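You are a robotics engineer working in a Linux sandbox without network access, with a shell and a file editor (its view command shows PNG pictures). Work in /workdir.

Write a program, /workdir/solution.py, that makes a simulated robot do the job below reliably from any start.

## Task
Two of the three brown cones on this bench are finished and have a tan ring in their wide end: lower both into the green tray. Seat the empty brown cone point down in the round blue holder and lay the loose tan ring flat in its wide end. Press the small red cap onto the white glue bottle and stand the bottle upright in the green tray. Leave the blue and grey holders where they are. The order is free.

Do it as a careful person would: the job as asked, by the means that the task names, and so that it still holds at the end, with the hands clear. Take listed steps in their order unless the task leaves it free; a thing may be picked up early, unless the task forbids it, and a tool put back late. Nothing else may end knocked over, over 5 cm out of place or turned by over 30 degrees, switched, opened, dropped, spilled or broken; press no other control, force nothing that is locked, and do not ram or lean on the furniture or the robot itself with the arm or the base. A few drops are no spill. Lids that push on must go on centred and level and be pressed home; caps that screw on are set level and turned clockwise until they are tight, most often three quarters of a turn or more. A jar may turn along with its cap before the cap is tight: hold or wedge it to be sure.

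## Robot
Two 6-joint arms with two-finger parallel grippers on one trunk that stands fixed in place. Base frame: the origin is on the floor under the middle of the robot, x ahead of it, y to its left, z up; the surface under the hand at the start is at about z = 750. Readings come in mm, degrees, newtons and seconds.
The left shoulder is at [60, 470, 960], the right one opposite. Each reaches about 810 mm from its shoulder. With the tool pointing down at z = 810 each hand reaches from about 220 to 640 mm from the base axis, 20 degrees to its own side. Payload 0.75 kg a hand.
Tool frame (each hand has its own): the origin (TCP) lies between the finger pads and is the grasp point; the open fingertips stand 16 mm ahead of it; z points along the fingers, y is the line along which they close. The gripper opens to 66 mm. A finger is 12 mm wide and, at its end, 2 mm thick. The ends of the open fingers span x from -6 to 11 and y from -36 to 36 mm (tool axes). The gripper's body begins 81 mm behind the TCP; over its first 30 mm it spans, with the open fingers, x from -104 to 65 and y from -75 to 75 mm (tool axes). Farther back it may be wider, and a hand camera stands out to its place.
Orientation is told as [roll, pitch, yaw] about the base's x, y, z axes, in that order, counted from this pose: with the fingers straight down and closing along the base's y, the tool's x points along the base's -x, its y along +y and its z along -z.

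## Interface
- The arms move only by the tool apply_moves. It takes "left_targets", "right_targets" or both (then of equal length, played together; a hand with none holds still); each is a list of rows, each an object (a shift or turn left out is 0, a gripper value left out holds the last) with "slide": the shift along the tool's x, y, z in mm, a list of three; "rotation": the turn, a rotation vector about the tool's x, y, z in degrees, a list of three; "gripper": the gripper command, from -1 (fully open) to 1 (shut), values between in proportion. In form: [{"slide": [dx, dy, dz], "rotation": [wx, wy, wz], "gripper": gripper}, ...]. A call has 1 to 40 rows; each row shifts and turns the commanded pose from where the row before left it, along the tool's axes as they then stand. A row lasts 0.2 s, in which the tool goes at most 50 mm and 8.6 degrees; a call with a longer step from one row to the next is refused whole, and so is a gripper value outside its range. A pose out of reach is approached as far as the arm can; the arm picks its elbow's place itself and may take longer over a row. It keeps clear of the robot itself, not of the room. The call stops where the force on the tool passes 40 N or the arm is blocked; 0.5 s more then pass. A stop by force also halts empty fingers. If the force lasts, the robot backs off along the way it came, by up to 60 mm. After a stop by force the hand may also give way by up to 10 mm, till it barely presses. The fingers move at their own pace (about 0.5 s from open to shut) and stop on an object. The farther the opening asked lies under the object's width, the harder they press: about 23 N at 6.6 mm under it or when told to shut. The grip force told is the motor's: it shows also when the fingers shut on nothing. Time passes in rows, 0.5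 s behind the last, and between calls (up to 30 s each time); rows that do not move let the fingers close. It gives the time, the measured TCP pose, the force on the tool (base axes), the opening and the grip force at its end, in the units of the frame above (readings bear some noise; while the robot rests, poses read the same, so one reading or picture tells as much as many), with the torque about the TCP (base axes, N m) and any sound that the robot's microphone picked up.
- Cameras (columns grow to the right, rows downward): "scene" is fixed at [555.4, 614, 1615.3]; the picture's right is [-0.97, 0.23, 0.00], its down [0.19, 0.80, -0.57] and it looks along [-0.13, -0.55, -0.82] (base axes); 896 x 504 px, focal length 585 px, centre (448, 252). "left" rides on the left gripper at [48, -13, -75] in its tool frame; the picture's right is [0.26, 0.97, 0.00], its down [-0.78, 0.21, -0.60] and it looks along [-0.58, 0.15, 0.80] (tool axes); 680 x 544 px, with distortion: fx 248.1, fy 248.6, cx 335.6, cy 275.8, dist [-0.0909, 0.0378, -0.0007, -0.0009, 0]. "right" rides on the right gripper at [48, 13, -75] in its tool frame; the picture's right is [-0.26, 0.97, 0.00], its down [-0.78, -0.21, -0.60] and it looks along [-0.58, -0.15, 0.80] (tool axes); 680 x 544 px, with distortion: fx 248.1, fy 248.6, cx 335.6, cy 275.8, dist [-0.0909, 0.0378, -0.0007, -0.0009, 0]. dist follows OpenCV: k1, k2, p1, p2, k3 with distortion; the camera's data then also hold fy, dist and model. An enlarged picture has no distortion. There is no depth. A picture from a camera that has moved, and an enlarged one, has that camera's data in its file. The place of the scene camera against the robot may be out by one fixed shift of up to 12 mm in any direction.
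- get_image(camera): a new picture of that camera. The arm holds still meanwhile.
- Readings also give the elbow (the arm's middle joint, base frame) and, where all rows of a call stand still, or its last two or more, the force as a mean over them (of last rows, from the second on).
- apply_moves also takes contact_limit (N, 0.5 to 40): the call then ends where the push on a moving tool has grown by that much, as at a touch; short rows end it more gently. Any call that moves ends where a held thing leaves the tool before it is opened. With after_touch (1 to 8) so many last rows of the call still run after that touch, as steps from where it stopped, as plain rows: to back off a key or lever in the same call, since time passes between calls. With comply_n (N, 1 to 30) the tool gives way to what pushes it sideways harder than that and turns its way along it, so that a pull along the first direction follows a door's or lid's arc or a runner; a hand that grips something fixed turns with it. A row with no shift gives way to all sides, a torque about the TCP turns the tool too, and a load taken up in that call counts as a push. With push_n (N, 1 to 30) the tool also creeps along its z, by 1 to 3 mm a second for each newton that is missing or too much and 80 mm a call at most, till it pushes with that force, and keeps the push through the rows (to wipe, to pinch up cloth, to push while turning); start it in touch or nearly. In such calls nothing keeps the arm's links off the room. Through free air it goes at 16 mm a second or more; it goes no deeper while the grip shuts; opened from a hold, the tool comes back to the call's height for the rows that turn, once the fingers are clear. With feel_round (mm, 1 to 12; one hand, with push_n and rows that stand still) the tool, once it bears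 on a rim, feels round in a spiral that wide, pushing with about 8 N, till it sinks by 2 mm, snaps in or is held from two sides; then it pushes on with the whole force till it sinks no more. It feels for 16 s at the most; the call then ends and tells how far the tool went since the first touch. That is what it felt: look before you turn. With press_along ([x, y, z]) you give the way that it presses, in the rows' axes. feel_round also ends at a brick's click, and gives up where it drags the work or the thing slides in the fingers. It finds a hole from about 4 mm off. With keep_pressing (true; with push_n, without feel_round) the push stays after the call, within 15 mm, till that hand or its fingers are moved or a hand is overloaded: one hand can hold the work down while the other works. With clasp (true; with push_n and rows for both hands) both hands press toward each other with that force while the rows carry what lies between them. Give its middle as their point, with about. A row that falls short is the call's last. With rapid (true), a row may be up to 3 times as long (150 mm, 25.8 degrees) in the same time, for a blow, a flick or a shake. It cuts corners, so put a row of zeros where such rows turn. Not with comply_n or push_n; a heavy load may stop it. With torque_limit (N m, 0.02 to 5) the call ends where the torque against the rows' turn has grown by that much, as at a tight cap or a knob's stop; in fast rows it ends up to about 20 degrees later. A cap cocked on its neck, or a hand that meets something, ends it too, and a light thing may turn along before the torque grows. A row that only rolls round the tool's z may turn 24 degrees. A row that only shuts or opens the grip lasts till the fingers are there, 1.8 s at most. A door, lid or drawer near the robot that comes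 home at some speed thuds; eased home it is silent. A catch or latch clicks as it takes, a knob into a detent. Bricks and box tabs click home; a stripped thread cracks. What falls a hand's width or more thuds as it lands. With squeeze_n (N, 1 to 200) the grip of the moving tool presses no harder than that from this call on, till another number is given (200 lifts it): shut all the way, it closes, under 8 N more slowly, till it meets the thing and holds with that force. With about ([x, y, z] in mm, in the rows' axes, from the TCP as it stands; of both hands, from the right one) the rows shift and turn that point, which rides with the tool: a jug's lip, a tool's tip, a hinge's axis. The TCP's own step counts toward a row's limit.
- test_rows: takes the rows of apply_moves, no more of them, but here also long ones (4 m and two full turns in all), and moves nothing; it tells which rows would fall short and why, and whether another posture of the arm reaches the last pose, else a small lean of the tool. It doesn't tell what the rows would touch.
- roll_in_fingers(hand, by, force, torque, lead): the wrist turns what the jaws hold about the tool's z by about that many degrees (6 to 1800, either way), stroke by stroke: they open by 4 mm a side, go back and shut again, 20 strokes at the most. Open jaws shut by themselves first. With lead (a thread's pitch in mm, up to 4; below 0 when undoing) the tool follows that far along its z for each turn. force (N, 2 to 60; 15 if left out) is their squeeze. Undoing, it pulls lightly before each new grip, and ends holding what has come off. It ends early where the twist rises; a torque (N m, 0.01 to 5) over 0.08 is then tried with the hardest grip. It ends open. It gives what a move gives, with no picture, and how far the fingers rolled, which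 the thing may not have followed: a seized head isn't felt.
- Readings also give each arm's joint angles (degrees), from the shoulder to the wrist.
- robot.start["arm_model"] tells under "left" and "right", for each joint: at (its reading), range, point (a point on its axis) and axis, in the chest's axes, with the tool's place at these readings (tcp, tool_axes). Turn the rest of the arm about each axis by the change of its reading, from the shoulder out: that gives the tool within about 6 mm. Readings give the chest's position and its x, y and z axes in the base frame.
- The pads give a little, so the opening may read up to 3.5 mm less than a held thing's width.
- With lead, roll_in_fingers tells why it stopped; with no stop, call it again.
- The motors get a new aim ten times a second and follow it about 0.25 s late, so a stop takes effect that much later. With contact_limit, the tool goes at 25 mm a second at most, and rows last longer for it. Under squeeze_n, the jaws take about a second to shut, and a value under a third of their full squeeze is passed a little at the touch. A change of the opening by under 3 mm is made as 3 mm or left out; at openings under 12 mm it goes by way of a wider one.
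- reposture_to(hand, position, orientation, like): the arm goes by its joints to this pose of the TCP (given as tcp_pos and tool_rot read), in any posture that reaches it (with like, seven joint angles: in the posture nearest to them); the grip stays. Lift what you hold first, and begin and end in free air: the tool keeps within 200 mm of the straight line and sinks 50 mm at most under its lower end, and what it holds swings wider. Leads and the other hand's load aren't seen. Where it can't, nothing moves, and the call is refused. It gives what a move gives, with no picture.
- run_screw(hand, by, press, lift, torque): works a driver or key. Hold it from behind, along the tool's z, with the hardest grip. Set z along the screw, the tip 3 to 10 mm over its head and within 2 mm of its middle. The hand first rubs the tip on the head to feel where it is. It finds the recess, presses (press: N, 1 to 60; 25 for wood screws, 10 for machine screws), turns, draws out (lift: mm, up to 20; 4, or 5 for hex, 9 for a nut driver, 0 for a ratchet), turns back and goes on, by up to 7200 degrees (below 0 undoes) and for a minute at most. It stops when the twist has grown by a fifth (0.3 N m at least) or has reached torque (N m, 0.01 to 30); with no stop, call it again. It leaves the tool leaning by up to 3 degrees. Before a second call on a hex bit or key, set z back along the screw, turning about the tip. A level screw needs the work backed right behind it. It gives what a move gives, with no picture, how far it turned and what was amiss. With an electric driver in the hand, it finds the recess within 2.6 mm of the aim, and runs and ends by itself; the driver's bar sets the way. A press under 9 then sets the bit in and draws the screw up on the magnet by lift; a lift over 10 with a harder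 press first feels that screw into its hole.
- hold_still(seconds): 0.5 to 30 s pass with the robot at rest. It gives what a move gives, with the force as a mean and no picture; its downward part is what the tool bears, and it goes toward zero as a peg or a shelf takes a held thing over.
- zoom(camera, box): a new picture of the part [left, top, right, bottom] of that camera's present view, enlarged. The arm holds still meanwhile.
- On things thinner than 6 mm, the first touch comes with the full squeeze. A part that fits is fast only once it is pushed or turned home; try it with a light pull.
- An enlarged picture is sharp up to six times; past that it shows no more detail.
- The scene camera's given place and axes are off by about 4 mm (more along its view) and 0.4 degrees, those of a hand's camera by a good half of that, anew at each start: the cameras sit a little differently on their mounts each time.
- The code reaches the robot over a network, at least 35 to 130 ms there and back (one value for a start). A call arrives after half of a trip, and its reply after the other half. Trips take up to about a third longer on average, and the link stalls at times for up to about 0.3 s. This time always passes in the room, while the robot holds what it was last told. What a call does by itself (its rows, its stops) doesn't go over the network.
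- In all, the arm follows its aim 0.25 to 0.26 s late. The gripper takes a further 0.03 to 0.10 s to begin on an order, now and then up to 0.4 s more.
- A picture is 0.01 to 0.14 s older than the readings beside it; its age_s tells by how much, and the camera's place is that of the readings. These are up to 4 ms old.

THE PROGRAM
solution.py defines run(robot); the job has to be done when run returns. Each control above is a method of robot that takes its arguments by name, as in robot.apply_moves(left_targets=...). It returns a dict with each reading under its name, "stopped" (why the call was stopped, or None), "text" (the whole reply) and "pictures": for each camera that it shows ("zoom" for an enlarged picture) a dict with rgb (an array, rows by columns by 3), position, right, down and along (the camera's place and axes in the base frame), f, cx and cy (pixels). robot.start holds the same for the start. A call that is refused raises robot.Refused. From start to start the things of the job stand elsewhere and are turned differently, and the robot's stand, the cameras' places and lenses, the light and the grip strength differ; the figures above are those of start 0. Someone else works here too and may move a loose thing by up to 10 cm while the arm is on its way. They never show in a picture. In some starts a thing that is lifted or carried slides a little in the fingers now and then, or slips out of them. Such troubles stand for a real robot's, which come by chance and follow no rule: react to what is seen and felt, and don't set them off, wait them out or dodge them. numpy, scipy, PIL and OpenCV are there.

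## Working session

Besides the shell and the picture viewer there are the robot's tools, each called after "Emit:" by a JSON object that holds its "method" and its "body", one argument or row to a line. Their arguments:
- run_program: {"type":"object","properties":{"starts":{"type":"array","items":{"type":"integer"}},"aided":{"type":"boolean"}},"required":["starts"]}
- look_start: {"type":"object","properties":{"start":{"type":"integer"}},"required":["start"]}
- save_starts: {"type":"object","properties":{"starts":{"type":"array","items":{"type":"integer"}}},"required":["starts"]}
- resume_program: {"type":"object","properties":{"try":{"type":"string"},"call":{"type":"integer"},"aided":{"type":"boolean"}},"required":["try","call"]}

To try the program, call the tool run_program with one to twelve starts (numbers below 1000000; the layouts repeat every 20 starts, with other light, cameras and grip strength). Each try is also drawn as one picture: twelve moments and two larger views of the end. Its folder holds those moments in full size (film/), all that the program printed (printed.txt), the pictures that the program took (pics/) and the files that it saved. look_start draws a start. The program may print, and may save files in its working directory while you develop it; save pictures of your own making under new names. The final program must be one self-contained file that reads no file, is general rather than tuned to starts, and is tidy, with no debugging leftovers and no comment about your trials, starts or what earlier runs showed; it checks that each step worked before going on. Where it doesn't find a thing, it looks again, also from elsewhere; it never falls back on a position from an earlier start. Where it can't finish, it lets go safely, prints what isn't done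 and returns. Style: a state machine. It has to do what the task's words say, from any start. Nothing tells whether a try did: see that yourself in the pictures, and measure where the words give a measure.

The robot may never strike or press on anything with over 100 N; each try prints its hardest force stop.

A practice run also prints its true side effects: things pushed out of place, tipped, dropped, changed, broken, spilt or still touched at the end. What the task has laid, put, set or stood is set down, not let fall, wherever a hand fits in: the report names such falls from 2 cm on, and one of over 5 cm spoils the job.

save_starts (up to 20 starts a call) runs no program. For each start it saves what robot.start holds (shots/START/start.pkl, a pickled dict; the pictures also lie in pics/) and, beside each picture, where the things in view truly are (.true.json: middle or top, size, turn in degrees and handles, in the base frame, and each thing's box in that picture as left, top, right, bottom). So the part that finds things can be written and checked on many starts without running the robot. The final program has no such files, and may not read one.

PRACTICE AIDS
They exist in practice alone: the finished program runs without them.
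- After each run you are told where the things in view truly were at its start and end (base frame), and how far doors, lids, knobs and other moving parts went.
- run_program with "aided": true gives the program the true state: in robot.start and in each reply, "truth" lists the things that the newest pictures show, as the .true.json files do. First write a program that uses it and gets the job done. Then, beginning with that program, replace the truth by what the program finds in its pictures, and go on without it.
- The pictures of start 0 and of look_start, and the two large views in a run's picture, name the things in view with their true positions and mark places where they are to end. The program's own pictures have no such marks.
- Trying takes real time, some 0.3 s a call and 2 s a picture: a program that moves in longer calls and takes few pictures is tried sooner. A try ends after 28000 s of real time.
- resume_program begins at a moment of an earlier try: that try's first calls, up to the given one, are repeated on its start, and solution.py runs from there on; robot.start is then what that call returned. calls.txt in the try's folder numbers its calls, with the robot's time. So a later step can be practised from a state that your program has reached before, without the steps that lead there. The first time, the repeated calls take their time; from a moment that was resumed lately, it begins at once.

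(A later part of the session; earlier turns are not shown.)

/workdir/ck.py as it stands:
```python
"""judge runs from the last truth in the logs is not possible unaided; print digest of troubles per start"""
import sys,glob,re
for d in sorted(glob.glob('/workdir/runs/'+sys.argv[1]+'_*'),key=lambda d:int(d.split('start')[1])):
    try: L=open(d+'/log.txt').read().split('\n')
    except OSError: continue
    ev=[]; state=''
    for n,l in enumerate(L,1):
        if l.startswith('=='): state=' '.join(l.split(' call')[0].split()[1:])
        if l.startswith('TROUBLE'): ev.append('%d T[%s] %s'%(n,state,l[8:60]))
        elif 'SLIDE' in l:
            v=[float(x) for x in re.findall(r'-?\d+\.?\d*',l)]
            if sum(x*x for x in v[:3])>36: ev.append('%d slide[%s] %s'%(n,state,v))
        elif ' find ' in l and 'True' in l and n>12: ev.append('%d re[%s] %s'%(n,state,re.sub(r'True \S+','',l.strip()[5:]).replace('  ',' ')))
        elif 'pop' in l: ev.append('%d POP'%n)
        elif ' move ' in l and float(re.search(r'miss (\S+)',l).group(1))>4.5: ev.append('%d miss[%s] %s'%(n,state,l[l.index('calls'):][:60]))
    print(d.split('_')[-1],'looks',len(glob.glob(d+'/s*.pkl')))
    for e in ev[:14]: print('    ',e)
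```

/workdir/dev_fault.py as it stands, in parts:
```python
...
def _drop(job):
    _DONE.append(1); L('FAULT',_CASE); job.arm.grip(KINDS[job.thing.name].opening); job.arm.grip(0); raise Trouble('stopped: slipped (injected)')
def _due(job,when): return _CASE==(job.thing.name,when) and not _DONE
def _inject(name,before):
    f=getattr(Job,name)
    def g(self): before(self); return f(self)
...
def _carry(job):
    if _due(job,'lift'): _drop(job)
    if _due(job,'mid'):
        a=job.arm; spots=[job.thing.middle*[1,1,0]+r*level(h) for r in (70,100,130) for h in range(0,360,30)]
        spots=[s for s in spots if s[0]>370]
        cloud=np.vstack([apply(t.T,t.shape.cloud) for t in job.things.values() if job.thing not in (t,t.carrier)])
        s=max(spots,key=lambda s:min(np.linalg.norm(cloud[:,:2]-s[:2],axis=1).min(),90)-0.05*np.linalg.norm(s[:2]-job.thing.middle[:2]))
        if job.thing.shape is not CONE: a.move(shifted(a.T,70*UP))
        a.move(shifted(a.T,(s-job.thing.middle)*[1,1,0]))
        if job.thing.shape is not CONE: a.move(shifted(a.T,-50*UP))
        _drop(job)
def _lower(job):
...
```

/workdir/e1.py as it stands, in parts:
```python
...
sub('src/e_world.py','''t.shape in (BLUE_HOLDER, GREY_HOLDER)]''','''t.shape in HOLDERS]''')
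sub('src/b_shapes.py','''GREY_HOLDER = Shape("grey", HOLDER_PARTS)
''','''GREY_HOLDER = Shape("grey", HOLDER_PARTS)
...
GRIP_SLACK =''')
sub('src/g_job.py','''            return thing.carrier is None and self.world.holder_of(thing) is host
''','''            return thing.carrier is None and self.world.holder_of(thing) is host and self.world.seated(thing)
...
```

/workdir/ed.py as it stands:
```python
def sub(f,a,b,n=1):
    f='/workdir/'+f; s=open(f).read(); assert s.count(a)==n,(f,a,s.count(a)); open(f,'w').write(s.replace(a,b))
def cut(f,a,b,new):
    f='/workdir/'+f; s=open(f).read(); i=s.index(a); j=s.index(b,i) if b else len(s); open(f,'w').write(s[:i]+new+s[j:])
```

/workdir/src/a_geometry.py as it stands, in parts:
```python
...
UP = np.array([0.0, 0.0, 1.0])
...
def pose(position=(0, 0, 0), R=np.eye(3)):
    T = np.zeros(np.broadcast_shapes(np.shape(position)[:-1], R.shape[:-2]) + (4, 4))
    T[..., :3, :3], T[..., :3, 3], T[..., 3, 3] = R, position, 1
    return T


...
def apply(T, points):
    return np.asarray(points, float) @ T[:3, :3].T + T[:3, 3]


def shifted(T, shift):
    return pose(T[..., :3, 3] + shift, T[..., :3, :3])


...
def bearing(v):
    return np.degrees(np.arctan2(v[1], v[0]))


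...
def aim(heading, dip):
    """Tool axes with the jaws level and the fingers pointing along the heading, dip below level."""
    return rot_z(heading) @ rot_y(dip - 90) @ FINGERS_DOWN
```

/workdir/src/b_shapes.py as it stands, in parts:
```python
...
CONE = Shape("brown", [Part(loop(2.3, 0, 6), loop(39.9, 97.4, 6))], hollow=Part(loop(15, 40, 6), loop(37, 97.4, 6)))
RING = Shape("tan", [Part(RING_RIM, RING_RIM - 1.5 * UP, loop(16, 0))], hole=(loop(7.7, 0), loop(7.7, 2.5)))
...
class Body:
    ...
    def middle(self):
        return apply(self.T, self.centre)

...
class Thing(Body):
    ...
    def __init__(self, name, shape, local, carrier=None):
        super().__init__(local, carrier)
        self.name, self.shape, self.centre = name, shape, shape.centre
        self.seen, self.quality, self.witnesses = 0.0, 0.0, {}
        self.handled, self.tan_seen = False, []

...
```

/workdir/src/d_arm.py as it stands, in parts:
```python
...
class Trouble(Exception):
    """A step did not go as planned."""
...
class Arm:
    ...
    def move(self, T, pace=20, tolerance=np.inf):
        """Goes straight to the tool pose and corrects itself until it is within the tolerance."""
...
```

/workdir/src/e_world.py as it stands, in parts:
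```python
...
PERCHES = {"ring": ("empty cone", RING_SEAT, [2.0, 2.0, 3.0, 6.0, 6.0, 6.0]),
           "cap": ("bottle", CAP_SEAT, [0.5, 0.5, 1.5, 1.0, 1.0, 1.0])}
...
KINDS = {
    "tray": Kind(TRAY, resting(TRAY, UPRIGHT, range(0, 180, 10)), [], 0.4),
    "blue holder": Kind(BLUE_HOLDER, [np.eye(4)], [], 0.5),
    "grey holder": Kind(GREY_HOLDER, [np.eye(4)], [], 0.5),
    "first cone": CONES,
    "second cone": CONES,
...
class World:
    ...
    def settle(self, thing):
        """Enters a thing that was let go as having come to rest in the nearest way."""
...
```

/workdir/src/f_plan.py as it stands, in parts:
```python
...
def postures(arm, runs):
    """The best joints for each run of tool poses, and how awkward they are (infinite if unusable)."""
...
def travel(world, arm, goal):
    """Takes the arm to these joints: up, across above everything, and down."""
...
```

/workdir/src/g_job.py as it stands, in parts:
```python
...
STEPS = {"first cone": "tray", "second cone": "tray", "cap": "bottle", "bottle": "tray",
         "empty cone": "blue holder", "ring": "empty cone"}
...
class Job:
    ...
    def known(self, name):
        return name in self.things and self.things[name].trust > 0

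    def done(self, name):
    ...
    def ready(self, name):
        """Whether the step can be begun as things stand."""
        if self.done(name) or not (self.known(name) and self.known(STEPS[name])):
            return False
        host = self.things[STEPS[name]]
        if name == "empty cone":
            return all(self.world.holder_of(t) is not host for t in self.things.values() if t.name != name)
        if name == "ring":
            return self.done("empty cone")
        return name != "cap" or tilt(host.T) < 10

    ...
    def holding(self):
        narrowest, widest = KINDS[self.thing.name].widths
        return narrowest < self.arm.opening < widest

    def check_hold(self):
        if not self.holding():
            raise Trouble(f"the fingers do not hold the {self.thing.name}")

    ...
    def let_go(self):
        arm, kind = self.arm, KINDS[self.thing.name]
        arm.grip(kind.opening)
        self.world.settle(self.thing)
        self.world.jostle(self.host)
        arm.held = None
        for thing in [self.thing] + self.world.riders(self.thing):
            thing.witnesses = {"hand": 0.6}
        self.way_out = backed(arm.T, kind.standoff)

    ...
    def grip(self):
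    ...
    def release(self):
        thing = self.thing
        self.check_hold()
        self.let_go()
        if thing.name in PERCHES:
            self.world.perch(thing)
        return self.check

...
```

Emit:
{"method": "run_program", "body": {
  "starts": [1000,1001,1002,1003,1024,1045,1066,1087,1108,1129,1150,1171],
  "aided": true
}}

```text
start 1000: the program ran to its end; ended at 157 s after 71 calls; force stops 0; side effects: none; picture: runs/017_start1000/film.png
truly, at the start (base frame, mm): finished cone middle [405.0, 243.0, 804.0], turned -90.0 degrees; green packing tray middle [620.0, 93.0, 775.0], turned -90.0 degrees; finished cone middle [450.0, -97.0, 804.0], turned -90.0 degrees; brown cone middle [636.0, 342.0, 799.0], turned -152.0 degrees; blue cone holder top [405.0, 243.0, 755.0], turned -90.0 degrees; tan ring middle [374.0, 381.0, 758.0], turned -14.0 degrees; glue bottle middle [395.0, -4.0, 804.0], turned 101.0 degrees; green packing tray top [620.0, 93.0, 754.0], turned -90.0 degrees; cone holder middle [405.0, 243.0, 776.0], turned -90.0 degrees; glue bottle cap middle [400.0, -180.0, 767.0], turned -90.0 degrees; cone holder middle [450.0, -97.0, 776.0], turned -90.0 degrees
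truly, at the end (base frame, mm): finished cone middle [405.0, 243.0, 804.0], turned -90.0 degrees; green packing tray middle [620.0, 93.0, 775.0], turned -90.0 degrees; finished cone middle [450.0, -97.0, 804.0], turned -90.0 degrees; brown cone middle [636.0, 342.0, 799.0], turned -152.0 degrees; blue cone holder top [405.0, 243.0, 755.0], turned -90.0 degrees; tan ring middle [374.0, 381.0, 758.0], turned -14.0 degrees; glue bottle middle [395.0, -4.0, 804.0], turned 101.0 degrees; green packing tray top [620.0, 93.0, 754.0], turned -90.0 degrees; cone holder middle [405.0, 243.0, 776.0], turned -90.0 degrees; glue bottle cap middle [395.0, -4.0, 845.0], turned -126.0 degrees; cone holder middle [450.0, -97.0, 776.0], turned -90.0 degrees
Not done: a finished cone is not in the tray; a finished cone is not in the tray; the bottle does not stand in the tray; the empty cone is not seated in the blue holder; the ring does not lie flat in its cone

start 1001: the program ran to its end; ended at 92 s after 55 calls; force stops 0; side effects: none; picture: runs/017_start1001/film.png
truly, at the start (base frame, mm): finished cone middle [355.0, 148.0, 804.0], turned -90.0 degrees; green packing tray middle [570.0, -2.0, 775.0], turned -90.0 degrees; finished cone middle [400.0, -192.0, 804.0], turned -90.0 degrees; brown cone middle [610.0, 248.0, 799.0], turned 163.0 degrees; blue cone holder top [355.0, 148.0, 755.0], turned -90.0 degrees; tan ring middle [399.0, 305.0, 758.0], turned -82.0 degrees; glue bottle middle [335.0, -43.0, 804.0], turned 91.0 degrees; green packing tray top [570.0, -2.0, 754.0], turned -90.0 degrees; cone holder middle [355.0, 148.0, 776.0], turned -90.0 degrees; glue bottle cap middle [350.0, 70.0, 767.0], turned -90.0 degrees; cone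 holder middle [400.0, -192.0, 776.0], turned -90.0 degrees
truly, at the end (base frame, mm): finished cone middle [355.0, 148.0, 804.0], turned -90.0 degrees; green packing tray middle [570.0, -2.0, 775.0], turned -90.0 degrees; finished cone middle [400.0, -192.0, 804.0], turned -90.0 degrees; brown cone middle [610.0, 248.0, 799.0], turned 163.0 degrees; blue cone holder top [355.0, 148.0, 755.0], turned -90.0 degrees; tan ring middle [399.0, 305.0, 758.0], turned -82.0 degrees; glue bottle middle [336.0, -42.0, 804.0], turned 91.0 degrees; green packing tray top [570.0, -2.0, 754.0], turned -90.0 degrees; glue bottle cap middle [336.0, -42.0, 845.0], turned -107.0 degrees; cone holder middle [355.0, 148.0, 776.0], turned -90.0 degrees; cone holder middle [400.0, -192.0, 776.0], turned -90.0 degrees
Not done: a finished cone is not in the tray; a finished cone is not in the tray; the bottle does not stand in the tray; the empty cone is not seated in the blue holder; the ring does not lie flat in its cone

start 1002: the program ran to its end; ended at 114 s after 63 calls; force stops 0; side effects: none; picture: runs/017_start1002/film.png
truly, at the start (base frame, mm): finished cone middle [375.0, 50.0, 804.0], turned -90.0 degrees; green packing tray middle [590.0, -100.0, 775.0], turned -90.0 degrees; finished cone middle [420.0, -290.0, 804.0], turned -90.0 degrees; brown cone middle [661.0, 100.0, 799.0], turned -93.0 degrees; blue cone holder top [375.0, 50.0, 755.0], turned -90.0 degrees; tan ring middle [419.0, 186.0, 758.0], turned -63.0 degrees; glue bottle middle [406.0, -74.0, 804.0], turned -22.0 degrees; green packing tray top [590.0, -100.0, 754.0], turned -90.0 degrees; glue bottle cap middle [400.0, -180.0, 767.0], turned -90.0 degrees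; cone holder middle [420.0, -290.0, 776.0], turned -90.0 degrees; cone holder middle [375.0, 50.0, 776.0], turned -90.0 degrees
truly, at the end (base frame, mm): finished cone middle [375.0, 50.0, 804.0], turned -90.0 degrees; green packing tray middle [590.0, -100.0, 775.0], turned -90.0 degrees; finished cone middle [420.0, -290.0, 804.0], turned -90.0 degrees; brown cone middle [661.0, 100.0, 799.0], turned -93.0 degrees; blue cone holder top [375.0, 50.0, 755.0], turned -90.0 degrees; tan ring middle [419.0, 186.0, 758.0], turned -63.0 degrees; glue bottle middle [406.0, -74.0, 804.0], turned -23.0 degrees; green packing tray top [590.0, -100.0, 754.0], turned -90.0 degrees; glue bottle cap middle [406.0, -74.0, 845.0], turned -12.0 degrees; cone holder middle [420.0, -290.0, 776.0], turned -90.0 degrees; cone holder middle [375.0, 50.0, 776.0], turned -90.0 degrees
Not done: a finished cone is not in the tray; a finished cone is not in the tray; the bottle does not stand in the tray; the empty cone is not seated in the blue holder; the ring does not lie flat in its cone

start 1003: the program ran to its end; ended at 122 s after 71 calls; force stops 0; side effects: none; picture: runs/017_start1003/film.png
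truly, at the start (base frame, mm): finished cone middle [405.0, 16.0, 804.0], turned -90.0 degrees; green packing tray middle [620.0, -134.0, 775.0], turned -90.0 degrees; finished cone middle [450.0, -324.0, 804.0], turned -90.0 degrees; brown cone middle [497.0, 139.0, 799.0], turned -68.0 degrees; blue cone holder top [405.0, 16.0, 755.0], turned -90.0 degrees; tan ring middle [384.0, 232.0, 758.0], turned 37.0 degrees; glue bottle middle [400.0, -219.0, 804.0], turned -179.0 degrees; green packing tray top [620.0, -134.0, 754.0], turned -90.0 degrees; cone holder middle [405.0, 16.0, 776.0], turned -90.0 degrees; cone holder middle [450.0, -324.0, 776.0], turned -90.0 degrees; glue bottle cap middle [400.0, -80.0, 767.0], turned -90.0 degrees; marker pen middle [700.0, -384.0, 759.0], turned -90.0 degrees
truly, at the end (base frame, mm): finished cone middle [405.0, 16.0, 804.0], turned -90.0 degrees; green packing tray middle [620.0, -134.0, 775.0], turned -90.0 degrees; finished cone middle [450.0, -324.0, 804.0], turned -90.0 degrees; brown cone middle [497.0, 139.0, 799.0], turned -68.0 degrees; blue cone holder top [405.0, 16.0, 755.0], turned -90.0 degrees; tan ring middle [384.0, 232.0, 758.0], turned 37.0 degrees; glue bottle middle [400.0, -219.0, 804.0], turned -179.0 degrees; green packing tray top [620.0, -134.0, 754.0], turned -90.0 degrees; glue bottle cap middle [400.0, -219.0, 845.0], turned -115.0 degrees; cone holder middle [450.0, -324.0, 776.0], turned -90.0 degrees; cone holder middle [405.0, 16.0, 776.0], turned -90.0 degrees
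Not done: a finished cone is not in the tray; a finished cone is not in the tray; the bottle does not stand in the tray; the empty cone is not seated in the blue holder; the ring does not lie flat in its cone

start 1024: the program ran to its end; ended at 124 s after 74 calls; force stops 0; side effects: none; picture: runs/017_start1024/film.png
truly, at the start (base frame, mm): finished cone middle [405.0, -87.0, 804.0], turned -90.0 degrees; green packing tray middle [649.0, -215.0, 775.0], turned 178.0 degrees; finished cone middle [450.0, -427.0, 804.0], turned -90.0 degrees; brown cone middle [568.0, 49.0, 799.0], turned -82.0 degrees; blue cone holder top [405.0, -87.0, 755.0], turned -90.0 degrees; tan ring middle [421.0, 118.0, 758.0], turned -143.0 degrees; glue bottle middle [400.0, -315.0, 804.0], turned -90.0 degrees; green packing tray top [649.0, -215.0, 754.0], turned 178.0 degrees; cone holder middle [405.0, -87.0, 776.0], turned -90.0 degrees; glue bottle cap middle [400.0, -180.0, 767.0], turned -90.0 degrees
truly, at the end (base frame, mm): finished cone middle [405.0, -87.0, 804.0], turned -90.0 degrees; green packing tray middle [649.0, -215.0, 775.0], turned 178.0 degrees; finished cone middle [450.0, -427.0, 804.0], turned -90.0 degrees; brown cone middle [568.0, 49.0, 799.0], turned -82.0 degrees; blue cone holder top [405.0, -87.0, 755.0], turned -90.0 degrees; tan ring middle [421.0, 118.0, 758.0], turned -143.0 degrees; glue bottle middle [402.0, -316.0, 804.0], turned -90.0 degrees; green packing tray top [649.0, -215.0, 754.0], turned 178.0 degrees; glue bottle cap middle [402.0, -316.0, 845.0], turned -134.0 degrees; cone holder middle [405.0, -87.0, 776.0], turned -90.0 degrees; cone holder middle [450.0, -427.0, 776.0], turned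 -90.0 degrees
carry: stopped: slipped (injected)
Not done: a finished cone is not in the tray; a finished cone is not in the tray; the bottle does not stand in the tray; the empty cone is not seated in the blue holder; the ring does not lie flat in its cone

start 1045: the program ran to its end; ended at 220 s after 112 calls; force stops 0; side effects: none; picture: runs/017_start1045/film.png
truly, at the start (base frame, mm): finished cone middle [405.0, 17.0, 804.0], turned -90.0 degrees; green packing tray middle [629.0, -96.0, 775.0], turned 91.0 degrees; finished cone middle [450.0, -323.0, 804.0], turned -90.0 degrees; brown cone middle [634.0, 114.0, 799.0], turned -46.0 degrees; blue cone holder top [405.0, 17.0, 755.0], turned -90.0 degrees; tan ring middle [444.0, 261.0, 758.0], turned 122.0 degrees; glue bottle middle [422.0, -131.0, 804.0], turned 122.0 degrees; green packing tray top [629.0, -96.0, 754.0], turned 91.0 degrees; glue bottle cap middle [400.0, -180.0, 767.0], turned -90.0 degrees; cone holder middle [405.0, 17.0, 776.0], turned -90.0 degrees; cone holder middle [450.0, -323.0, 776.0], turned -90.0 degrees
truly, at the end (base frame, mm): finished cone middle [604.0, -61.0, 772.0], turned 46.0 degrees; green packing tray middle [629.0, -96.0, 775.0], turned 91.0 degrees; finished cone middle [450.0, -323.0, 804.0], turned -90.0 degrees; brown cone middle [408.0, 18.0, 804.0], turned -90.0 degrees; blue cone holder top [408.0, 18.0, 755.0], turned -89.0 degrees; tan ring middle [408.0, 17.0, 845.0], turned 90.0 degrees; glue bottle middle [422.0, -131.0, 804.0], turned 122.0 degrees; green packing tray top [629.0, -96.0, 754.0], turned 91.0 degrees; glue bottle cap middle [400.0, -180.0, 767.0], turned -90.0 degrees; cone holder middle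 [450.0, -323.0, 776.0], turned -90.0 degrees; cone holder middle [408.0, 18.0, 776.0], turned -89.0 degrees
carry: stopped: slipped (injected)
Not done: a finished cone is not in the tray; the cap is not pressed onto the bottle; the bottle does not stand in the tray

start 1066: the program ran to its end; ended at 202 s after 105 calls; force stops 0; side effects: none; picture: runs/017_start1066/film.png
truly, at the start (base frame, mm): finished cone middle [405.0, 82.0, 804.0], turned -90.0 degrees; green packing tray middle [620.0, -53.0, 775.0], turned 93.0 degrees; finished cone middle [450.0, -258.0, 804.0], turned -90.0 degrees; brown cone middle [623.0, 177.0, 799.0], turned -112.0 degrees; blue cone holder top [405.0, 82.0, 755.0], turned -90.0 degrees; tan ring middle [422.0, 302.0, 758.0], turned 133.0 degrees; glue bottle middle [384.0, -118.0, 804.0], turned -94.0 degrees; green packing tray top [620.0, -53.0, 754.0], turned 93.0 degrees; glue bottle cap middle [400.0, -180.0, 767.0], turned -90.0 degrees; cone holder middle [450.0, -258.0, 776.0], turned -90.0 degrees; cone holder middle [405.0, 82.0, 776.0], turned -90.0 degrees
truly, at the end (base frame, mm): finished cone middle [637.0, -41.0, 772.0], turned 27.0 degrees; green packing tray middle [620.0, -53.0, 775.0], turned 93.0 degrees; finished cone middle [450.0, -258.0, 804.0], turned -90.0 degrees; brown cone middle [405.0, 81.0, 804.0], turned -150.0 degrees; blue cone holder top [405.0, 81.0, 755.0], turned -90.0 degrees; tan ring middle [404.0, 81.0, 846.0], turned 150.0 degrees; glue bottle middle [384.0, -118.0, 804.0], turned -94.0 degrees; green packing tray top [620.0, -53.0, 754.0], turned 93.0 degrees; glue bottle cap middle [400.0, -180.0, 767.0], turned -90.0 degrees; cone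 holder middle [405.0, 81.0, 776.0], turned -90.0 degrees; cone holder middle [450.0, -258.0, 776.0], turned -90.0 degrees
lower: stopped: slipped (injected)
Not done: a finished cone is not in the tray; the cap is not pressed onto the bottle; the bottle does not stand in the tray

start 1087: the program ran to its end; ended at 1126 s after 448 calls; force stops 0; side effects: finished cone is still touched; picture: runs/017_start1087/film.png
truly, at the start (base frame, mm): finished cone middle [405.0, 23.0, 804.0], turned -90.0 degrees; green packing tray middle [620.0, -127.0, 775.0], turned -90.0 degrees; finished cone middle [450.0, -317.0, 804.0], turned -90.0 degrees; brown cone middle [598.0, 111.0, 799.0], turned 98.0 degrees; blue cone holder top [405.0, 23.0, 755.0], turned -90.0 degrees; tan ring middle [481.0, 235.0, 758.0], turned -14.0 degrees; glue bottle middle [424.0, -154.0, 804.0], turned -108.0 degrees; green packing tray top [620.0, -127.0, 754.0], turned -90.0 degrees; glue bottle cap middle [400.0, -80.0, 767.0], turned -90.0 degrees; cone holder middle [405.0, 23.0, 776.0], turned -90.0 degrees; cone holder middle [450.0, -317.0, 776.0], turned -90.0 degrees
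truly, at the end (base frame, mm): finished cone middle [186.0, -250.0, 1012.0], turned -53.0 degrees; green packing tray middle [620.0, -127.0, 775.0], turned -90.0 degrees; finished cone middle [450.0, -317.0, 804.0], turned -90.0 degrees; brown cone middle [598.0, 111.0, 799.0], turned 98.0 degrees; blue cone holder top [404.0, 21.0, 755.0], turned -90.0 degrees; tan ring middle [481.0, 235.0, 758.0], turned -14.0 degrees; glue bottle middle [424.0, -154.0, 804.0], turned -108.0 degrees; green packing tray top [620.0, -127.0, 754.0], turned -90.0 degrees; glue bottle cap middle [400.0, -80.0, 767.0], turned -90.0 degrees; cone holder middle [450.0, -317.0, 776.0], turned -90.0 degrees; cone holder middle [404.0, 21.0, 776.0], turned -90.0 degrees
truly, parts that move: drill chuck turns from 0 (shut) to 360 (open) degrees: 0 at the start, 0 to 0 on the way, 0 at the end; drill quill slides from 0 (shut) to 46 (open) mm: -0 at the start, -0 to -0 on the way, -0 at the end
carry: stopped: slipped (injected)
approach: the first cone is gone
approach: the first cone is gone
approach: the first cone is gone
approach: the first cone is gone
approach: the first cone is gone
approach: the first cone is gone
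Not done: a finished cone is not in the tray; a finished cone is not in the tray; the cap is not pressed onto the bottle; the bottle does not stand in the tray; the empty cone is not seated in the blue holder; the ring does not lie flat in its cone

start 1108: the program ran to its end; ended at 339 s after 144 calls; force stops 0; side effects: cone on the floor; finished cone was dropped, not set down; picture: runs/017_start1108/film.png
truly, at the start (base frame, mm): finished cone middle [405.0, 85.0, 804.0], turned -90.0 degrees; green packing tray middle [620.0, -65.0, 775.0], turned -90.0 degrees; finished cone middle [450.0, -255.0, 804.0], turned -90.0 degrees; brown cone middle [620.0, 152.0, 799.0], turned 131.0 degrees; blue cone holder top [405.0, 85.0, 755.0], turned -90.0 degrees; tan ring middle [496.0, 321.0, 758.0], turned 116.0 degrees; glue bottle middle [392.0, -78.0, 804.0], turned -3.0 degrees; green packing tray top [620.0, -65.0, 754.0], turned -90.0 degrees; glue bottle cap middle [400.0, 20.0, 767.0], turned -90.0 degrees; cone holder middle [450.0, -255.0, 776.0], turned -90.0 degrees; cone holder middle [405.0, 85.0, 776.0], turned -90.0 degrees
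truly, at the end (base frame, mm): finished cone middle [621.0, -36.0, 772.0], turned 52.0 degrees; green packing tray middle [620.0, -65.0, 775.0], turned -90.0 degrees; finished cone middle [450.0, -255.0, 804.0], turned -90.0 degrees; blue cone holder top [405.0, 84.0, 755.0], turned -90.0 degrees; tan ring middle [496.0, 321.0, 758.0], turned 116.0 degrees; glue bottle middle [392.0, -78.0, 804.0], turned -3.0 degrees; green packing tray top [620.0, -65.0, 754.0], turned -90.0 degrees; cone holder middle [450.0, -255.0, 776.0], turned -90.0 degrees; cone holder middle [405.0, 84.0, 776.0], turned -90.0 degrees; glue bottle cap middle [400.0, 20.0, 767.0], turned -90.0 degrees
truly, parts that move: drill quill slides from 0 (shut) to 46 (open) mm: -0 at the start, -0 to -0 on the way, -0 at the end; drill chuck turns from 0 (shut) to 360 (open) degrees: 0 at the start, 0 to 0 on the way, 0 at the end
carry: stopped: stopped in row 23 (right hand): the held thing left the tool; the commanded pose is now the measured one
carry: stopped: slipped (injected)
Not done: a finished cone is not in the tray; the cap is not pressed onto the bottle; the bottle does not stand in the tray; the empty cone is not seated in the blue holder; the ring does not lie flat in its cone

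start 1129: the program ran to its end; ended at 161 s after 96 calls; force stops 0; side effects: none; picture: runs/017_start1129/film.png
truly, at the start (base frame, mm): finished cone middle [405.0, 58.0, 804.0], turned -90.0 degrees; green packing tray middle [620.0, -92.0, 775.0], turned -90.0 degrees; finished cone middle [450.0, -282.0, 804.0], turned -90.0 degrees; brown cone middle [634.0, 95.0, 799.0], turned 172.0 degrees; blue cone holder top [405.0, 58.0, 755.0], turned -90.0 degrees; tan ring middle [515.0, 237.0, 758.0], turned 153.0 degrees; glue bottle middle [377.0, -29.0, 804.0], turned 74.0 degrees; green packing tray top [620.0, -92.0, 754.0], turned -90.0 degrees; cone holder middle [405.0, 58.0, 776.0], turned -90.0 degrees; glue bottle cap middle [400.0, -130.0, 767.0], turned -90.0 degrees; cone holder middle [450.0, -282.0, 776.0], turned -90.0 degrees
truly, at the end (base frame, mm): finished cone middle [405.0, 58.0, 804.0], turned -90.0 degrees; green packing tray middle [620.0, -92.0, 775.0], turned -90.0 degrees; finished cone middle [450.0, -282.0, 804.0], turned -90.0 degrees; brown cone middle [634.0, 95.0, 799.0], turned 172.0 degrees; blue cone holder top [405.0, 58.0, 755.0], turned -90.0 degrees; tan ring middle [515.0, 237.0, 758.0], turned 153.0 degrees; glue bottle middle [519.0, -92.0, 808.0], turned 95.0 degrees; green packing tray top [620.0, -92.0, 754.0], turned -90.0 degrees; cone holder middle [450.0, -282.0, 776.0], turned -90.0 degrees; cone holder middle [405.0, 58.0, 776.0], turned -90.0 degrees; glue bottle cap middle [519.0, -92.0, 849.0], turned -88.0 degrees
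carry: stopped: slipped (injected)
carry: stopped: stopped in row 6 (right hand): the held thing left the tool; the commanded pose is now the measured one
Not done: a finished cone is not in the tray; a finished cone is not in the tray; the empty cone is not seated in the blue holder; the ring does not lie flat in its cone

start 1150: the program ran to its end; ended at 128 s after 75 calls; force stops 0; side effects: glue was dropped, not set down; glue bottle was let fall 5 cm into its place; picture: runs/017_start1150/film.png
truly, at the start (base frame, mm): finished cone middle [355.0, 164.0, 804.0], turned -90.0 degrees; green packing tray middle [570.0, 14.0, 775.0], turned -90.0 degrees; finished cone middle [400.0, -176.0, 804.0], turned -90.0 degrees; brown cone middle [598.0, 223.0, 799.0], turned 106.0 degrees; blue cone holder top [355.0, 164.0, 755.0], turned -90.0 degrees; tan ring middle [425.0, 358.0, 758.0], turned 122.0 degrees; glue bottle middle [346.0, -66.0, 804.0], turned -72.0 degrees; green packing tray top [570.0, 14.0, 754.0], turned -90.0 degrees; cone holder middle [355.0, 164.0, 776.0], turned -90.0 degrees; cone holder middle [400.0, -176.0, 776.0], turned -90.0 degrees; glue bottle cap middle [350.0, 70.0, 767.0], turned -90.0 degrees; marker pen middle [650.0, -236.0, 759.0], turned -90.0 degrees
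truly, at the end (base frame, mm): finished cone middle [355.0, 164.0, 804.0], turned -90.0 degrees; green packing tray middle [570.0, 14.0, 775.0], turned -90.0 degrees; finished cone middle [400.0, -176.0, 804.0], turned -90.0 degrees; brown cone middle [598.0, 223.0, 799.0], turned 106.0 degrees; blue cone holder top [355.0, 164.0, 755.0], turned -90.0 degrees; tan ring middle [425.0, 358.0, 758.0], turned 122.0 degrees; glue bottle middle [507.0, -46.0, 808.0], turned -49.0 degrees; green packing tray top [570.0, 14.0, 754.0], turned -90.0 degrees; cone holder middle [355.0, 164.0, 776.0], turned -90.0 degrees; cone holder middle [400.0, -176.0, 776.0], turned -90.0 degrees; glue bottle cap middle [507.0, -46.0, 849.0], turned -84.0 degrees
lower: stopped: slipped (injected)
Not done: a finished cone is not in the tray; a finished cone is not in the tray; the empty cone is not seated in the blue holder; the ring does not lie flat in its cone

start 1171: the program ran to its end; ended at 204 s after 100 calls; force stops 0; side effects: none; picture: runs/017_start1171/film.png
truly, at the start (base frame, mm): finished cone middle [355.0, 147.0, 804.0], turned -90.0 degrees; green packing tray middle [570.0, -3.0, 775.0], turned -90.0 degrees; finished cone middle [400.0, -193.0, 804.0], turned -90.0 degrees; brown cone middle [543.0, 250.0, 799.0], turned -45.0 degrees; blue cone holder top [355.0, 147.0, 755.0], turned -90.0 degrees; tan ring middle [460.0, 373.0, 758.0], turned -15.0 degrees; glue bottle middle [329.0, -59.0, 804.0], turned -147.0 degrees; green packing tray top [570.0, -3.0, 754.0], turned -90.0 degrees; cone holder middle [400.0, -193.0, 776.0], turned -90.0 degrees; glue bottle cap middle [350.0, 70.0, 767.0], turned -90.0 degrees;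 cone holder middle [355.0, 147.0, 776.0], turned -90.0 degrees
truly, at the end (base frame, mm): finished cone middle [543.0, 24.0, 772.0], turned -1.0 degrees; green packing tray middle [570.0, -3.0, 775.0], turned -90.0 degrees; finished cone middle [400.0, -193.0, 804.0], turned -90.0 degrees; brown cone middle [355.0, 147.0, 804.0], turned -30.0 degrees; blue cone holder top [355.0, 147.0, 755.0], turned -90.0 degrees; tan ring middle [460.0, 373.0, 758.0], turned -15.0 degrees; glue bottle middle [329.0, -59.0, 804.0], turned -147.0 degrees; green packing tray top [570.0, -3.0, 754.0], turned -90.0 degrees; cone holder middle [355.0, 147.0, 776.0], turned -90.0 degrees; cone holder middle [400.0, -193.0, 776.0], turned -90.0 degrees; glue bottle cap middle [350.0, 70.0, 767.0], turned -90.0 degrees
truly, parts that move: drill quill slides from 0 (shut) to 46 (open) mm: -0 at the start, -0 to -0 on the way, -0 at the end; drill chuck turns from 0 (shut) to 360 (open) degrees: 0 at the start, 0 to 0 on the way, 0 at the end
Not done: a finished cone is not in the tray; the cap is not pressed onto the bottle; the bottle does not stand in the tray; the ring does not lie flat in its cone
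```

```bash
cd /workdir; python ck.py 017 | cut -c1-170; grep -h "probe\|FAULT" runs/017_start100*/log.txt | cut -c1-120
```

```text
start1000 looks 19
     25 re[survey None] cap 0.90 [ 398.7 -187.5 766.8] e[-1 -8 0] t0/0
     35 re[survey None] bottle 0.57 [394.4 -11.8 804. ] e[-1 -8 0] t0/0
start1001 looks 16
start1002 looks 20
     26 re[survey None] cap 0.90 [ 404.3 -181.7 766.8] e[ 4 -2 0] t0/0
start1003 looks 19
start1024 looks 26
start1045 looks 35
     26 re[survey None] cap 0.90 [ 393.8 -185.1 766.8] e[-6 -5 0] t0/0
     50 slide[carry first cone] [-8.0, -0.0, 1.0, -0.2, 5.2, -0.2]
start1066 looks 29
     128 re[survey ring] ring 0.90 [408.9 78.3 846.5] e[ 5 -3 0] t3/1
start1087 looks 236
     16 re[survey None] first cone 0.90 [399.7 15.2 802.6] e[-5 -8 -1] t0/0
     74 re[survey first cone] ring 0.77 [477.1 229.2 757.6] e[-4 -6 0] t0/0
     98 re[survey first cone] first cone 0.64 [314.2 257.3 767.3] e[-284 146 -32] t71/0
     115 re[survey first cone] first cone 0.67 [ 281.2 -108.6 767.4] e[-169 208 -37] t71/0
     262 T[approach first cone] the first cone is gone
     353 T[approach first cone] the first cone is gone
     444 T[approach first cone] the first cone is gone
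     535 T[approach first cone] the first cone is gone
     626 T[approach first cone] the first cone is gone
     717 T[approach first cone] the first cone is gone
start1108 looks 57
     45 T[carry first cone] stopped: stopped in row 23 (right hand): the held th
     52 re[survey first cone] first cone 0.67 [614.7 -41.6 771.3] e[-6 -6 -1] t71/71
start1129 looks 31
     13 re[survey None] tray 0.90 [625.2 -76.1 776.1] e[ 5 16 1] t0/0
     96 slide[carry bottle] [15.3, 0.3, 30.8, 0.6, -11.8, -0.2]
     100 T[carry bottle] stopped: stopped in row 6 (right hand): the held thi
     108 re[survey bottle] bottle 0.47 [294.7 -13.4 804. ] e[-84  7  0] t0/0
     112 re[survey bottle] bottle 0.71 [382. -7. 804.] e[ 3 13 0] t0/0
start1150 looks 21
start1171 looks 27
FAULT aim
   probe call 50 short 0.8 [ 1.2 -2.   0.8  0.2  0.  -0.6] F [-0.4 -1.3 -0.1]
   probe call 51 short -1.7 [ 1.2 -2.3 -1.7 -0.2 -0.   0. ] F [ -6.2 -11.1  -3.4]
FAULT aim
   probe call 34 short 9.3 [ 2.3  2.4  9.3  0.9 -0.8  0. ] F [-1.2 -2.4  4.5]
   probe call 39 short -1.1 [-0.6 -0.5 -1.1 -0.3  0.2 -0.1] F [-4.7 -7.  -3. ]
   probe call 40 short -0.7 [ 0.7  1.1 -0.7 -0.  -0.  -0. ] F [ 4.3  6.2 -1.1]
FAULT aim
   probe call 41 short 7.9 [ 0.3  1.8  7.9  0.7 -0.5  0.2] F [-2.9 -2.5  2.9]
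   probe call 47 short -1.1 [-2.2 -0.6 -1.1 -0.1  0.2 -0. ] F [0.5 1.8 0.2]
   probe call 48 short -0.8 [ 0.  -0.6 -0.8  0.1 -0.  -0.1] F [7.1 9.1 1. ]
FAULT aim
   probe call 47 short 9.9 [ 4.2  2.4  9.9  0.9 -1.5  0.2] F [6.4 3.6 8.4]
   probe call 54 short -0.6 [-0.7 -0.3 -0.6 -0.1  0.2 -0.1] F [ 1.4  0.6 -0.3]
   probe call 55 short 0.4 [-0.3 -0.3  0.4 -0.1  0.1 -0.1] F [-8.9 -6.6 -2.2]
```

View /workdir/runs/017_start1087/film.png

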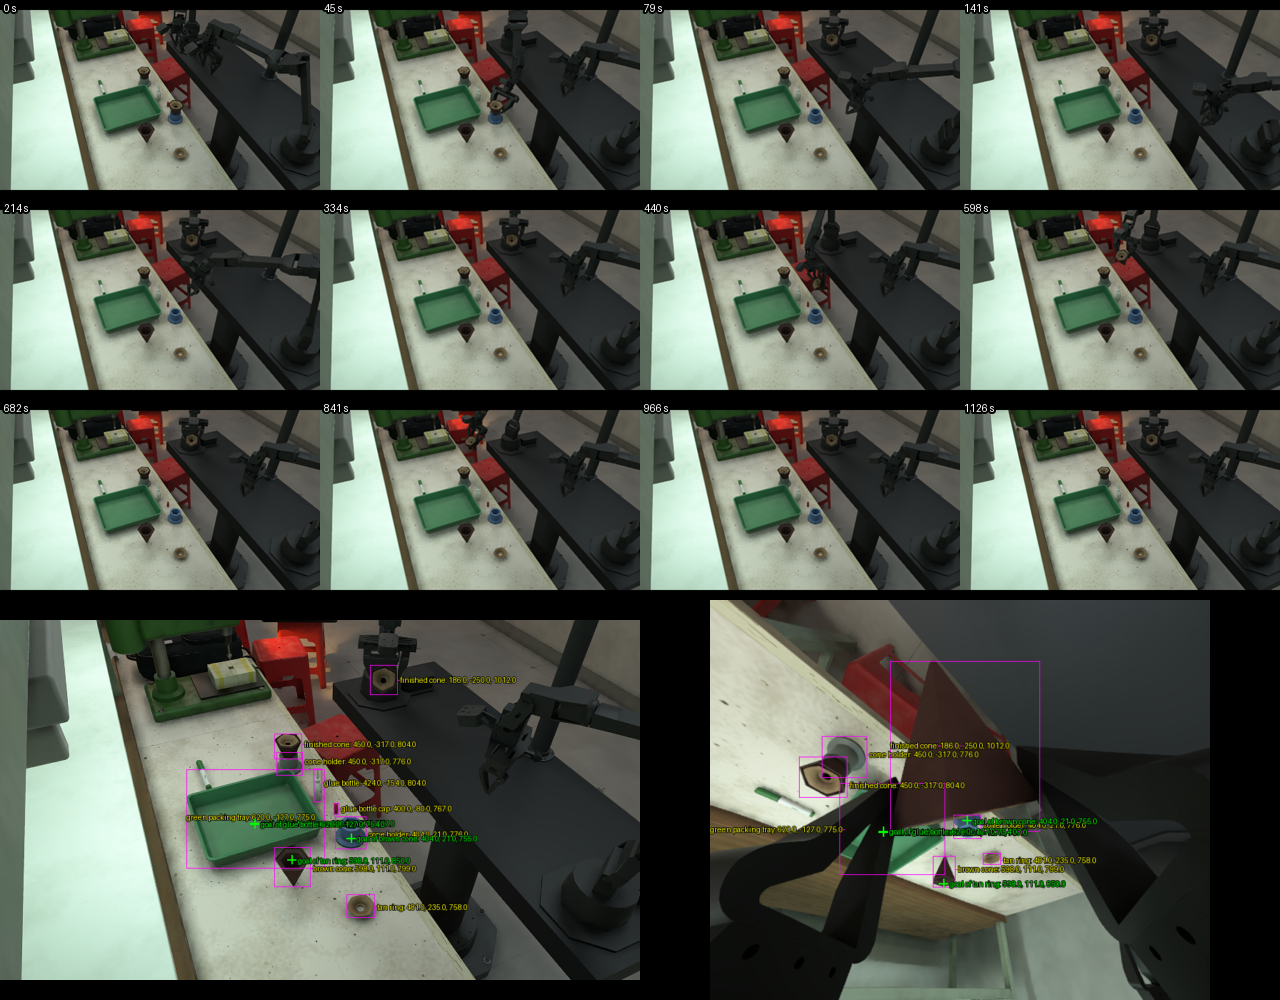

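```bash
cd /workdir; python - <<'E'
from ed import *
sub('src/g_job.py','''        narrowest, widest = KINDS[self.thing.name].widths
        return narrowest < self.arm.opening < widest
''','''        return self.arm.opening > KINDS[self.thing.name].widths[0]
''')
sub('src/g_job.py','''        arm.grip(0)
        self.check_hold()
        holder =''','''        arm.grip(0)
        if not self.holding() or arm.opening > KINDS[thing.name].widths[1]:
            raise Trouble(f"the fingers have missed the {thing.name}")
        holder =''')
sub('src/g_job.py','''        """Whether the step can be begun as things stand."""
        if self.done(name) or not (self.known(name) and self.known(STEPS[name])):
            return False
''','''        """Whether the step can be begun as things stand. What fell into its place is set down anew."""
        if not (self.known(name) and self.known(STEPS[name])) or self.done(name) and not self.things[name].fell:
            return False
''')
sub('src/g_job.py','''        arm.grip(kind.opening)
        self.world.settle(self.thing)
''','''        arm.grip(kind.opening)
        self.world.settle(self.thing)
        self.thing.fell = False
''')
sub('src/g_job.py','''            self.let_go()
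            self.way_out = None
            for thing in''','''            height = self.thing.middle[2]
            self.let_go()
            self.way_out, self.thing.fell = None, self.thing.name not in PERCHES and height > self.thing.middle[2] + 15
            for thing in''')
sub('src/b_shapes.py','self.handled, self.tan_seen = False, []','self.handled, self.fell, self.tan_seen = False, False, []')
sub('dev_fault.py','''        if job.thing.shape is not CONE: a.move(shifted(a.T,70*UP))
        a.move(shifted(a.T,(s-job.thing.middle)*[1,1,0]))
        if job.thing.shape is not CONE: a.move(shifted(a.T,-50*UP))
''','''        a.move(shifted(a.T,(930-a.T[2,3])*UP))
        h=bearing(s-a.shoulder)+(_START*37)%90-45; dip={CONE:88,RING:70}.get(job.thing.shape,115)
        T=pose(s+900*UP,aim(h,dip)); q,c=postures(a,T[None,None]); travel(job.world,a,q[0,0])
        a.move(shifted(a.T,(800-apply(job.thing.T,job.thing.shape.points)[:,2].min())*UP))
''')
E
python build.py 1500 dev_log.py dev_fault.py; timeout 400 python d2.py 19 0 | tail -1
```

```text
2011 lines
  right 0.7|tr 0.7 0.92 2.7|bl 0.4 1.00 2.3|gr 0.6 0.81 1.5|fi 0.0 0.00 1.8|se 1.0 0.85 2.6|em 0.8 0.90 1.8|ri 0.0 0.00 0.8|bo 1.0 0.46 1.7
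```

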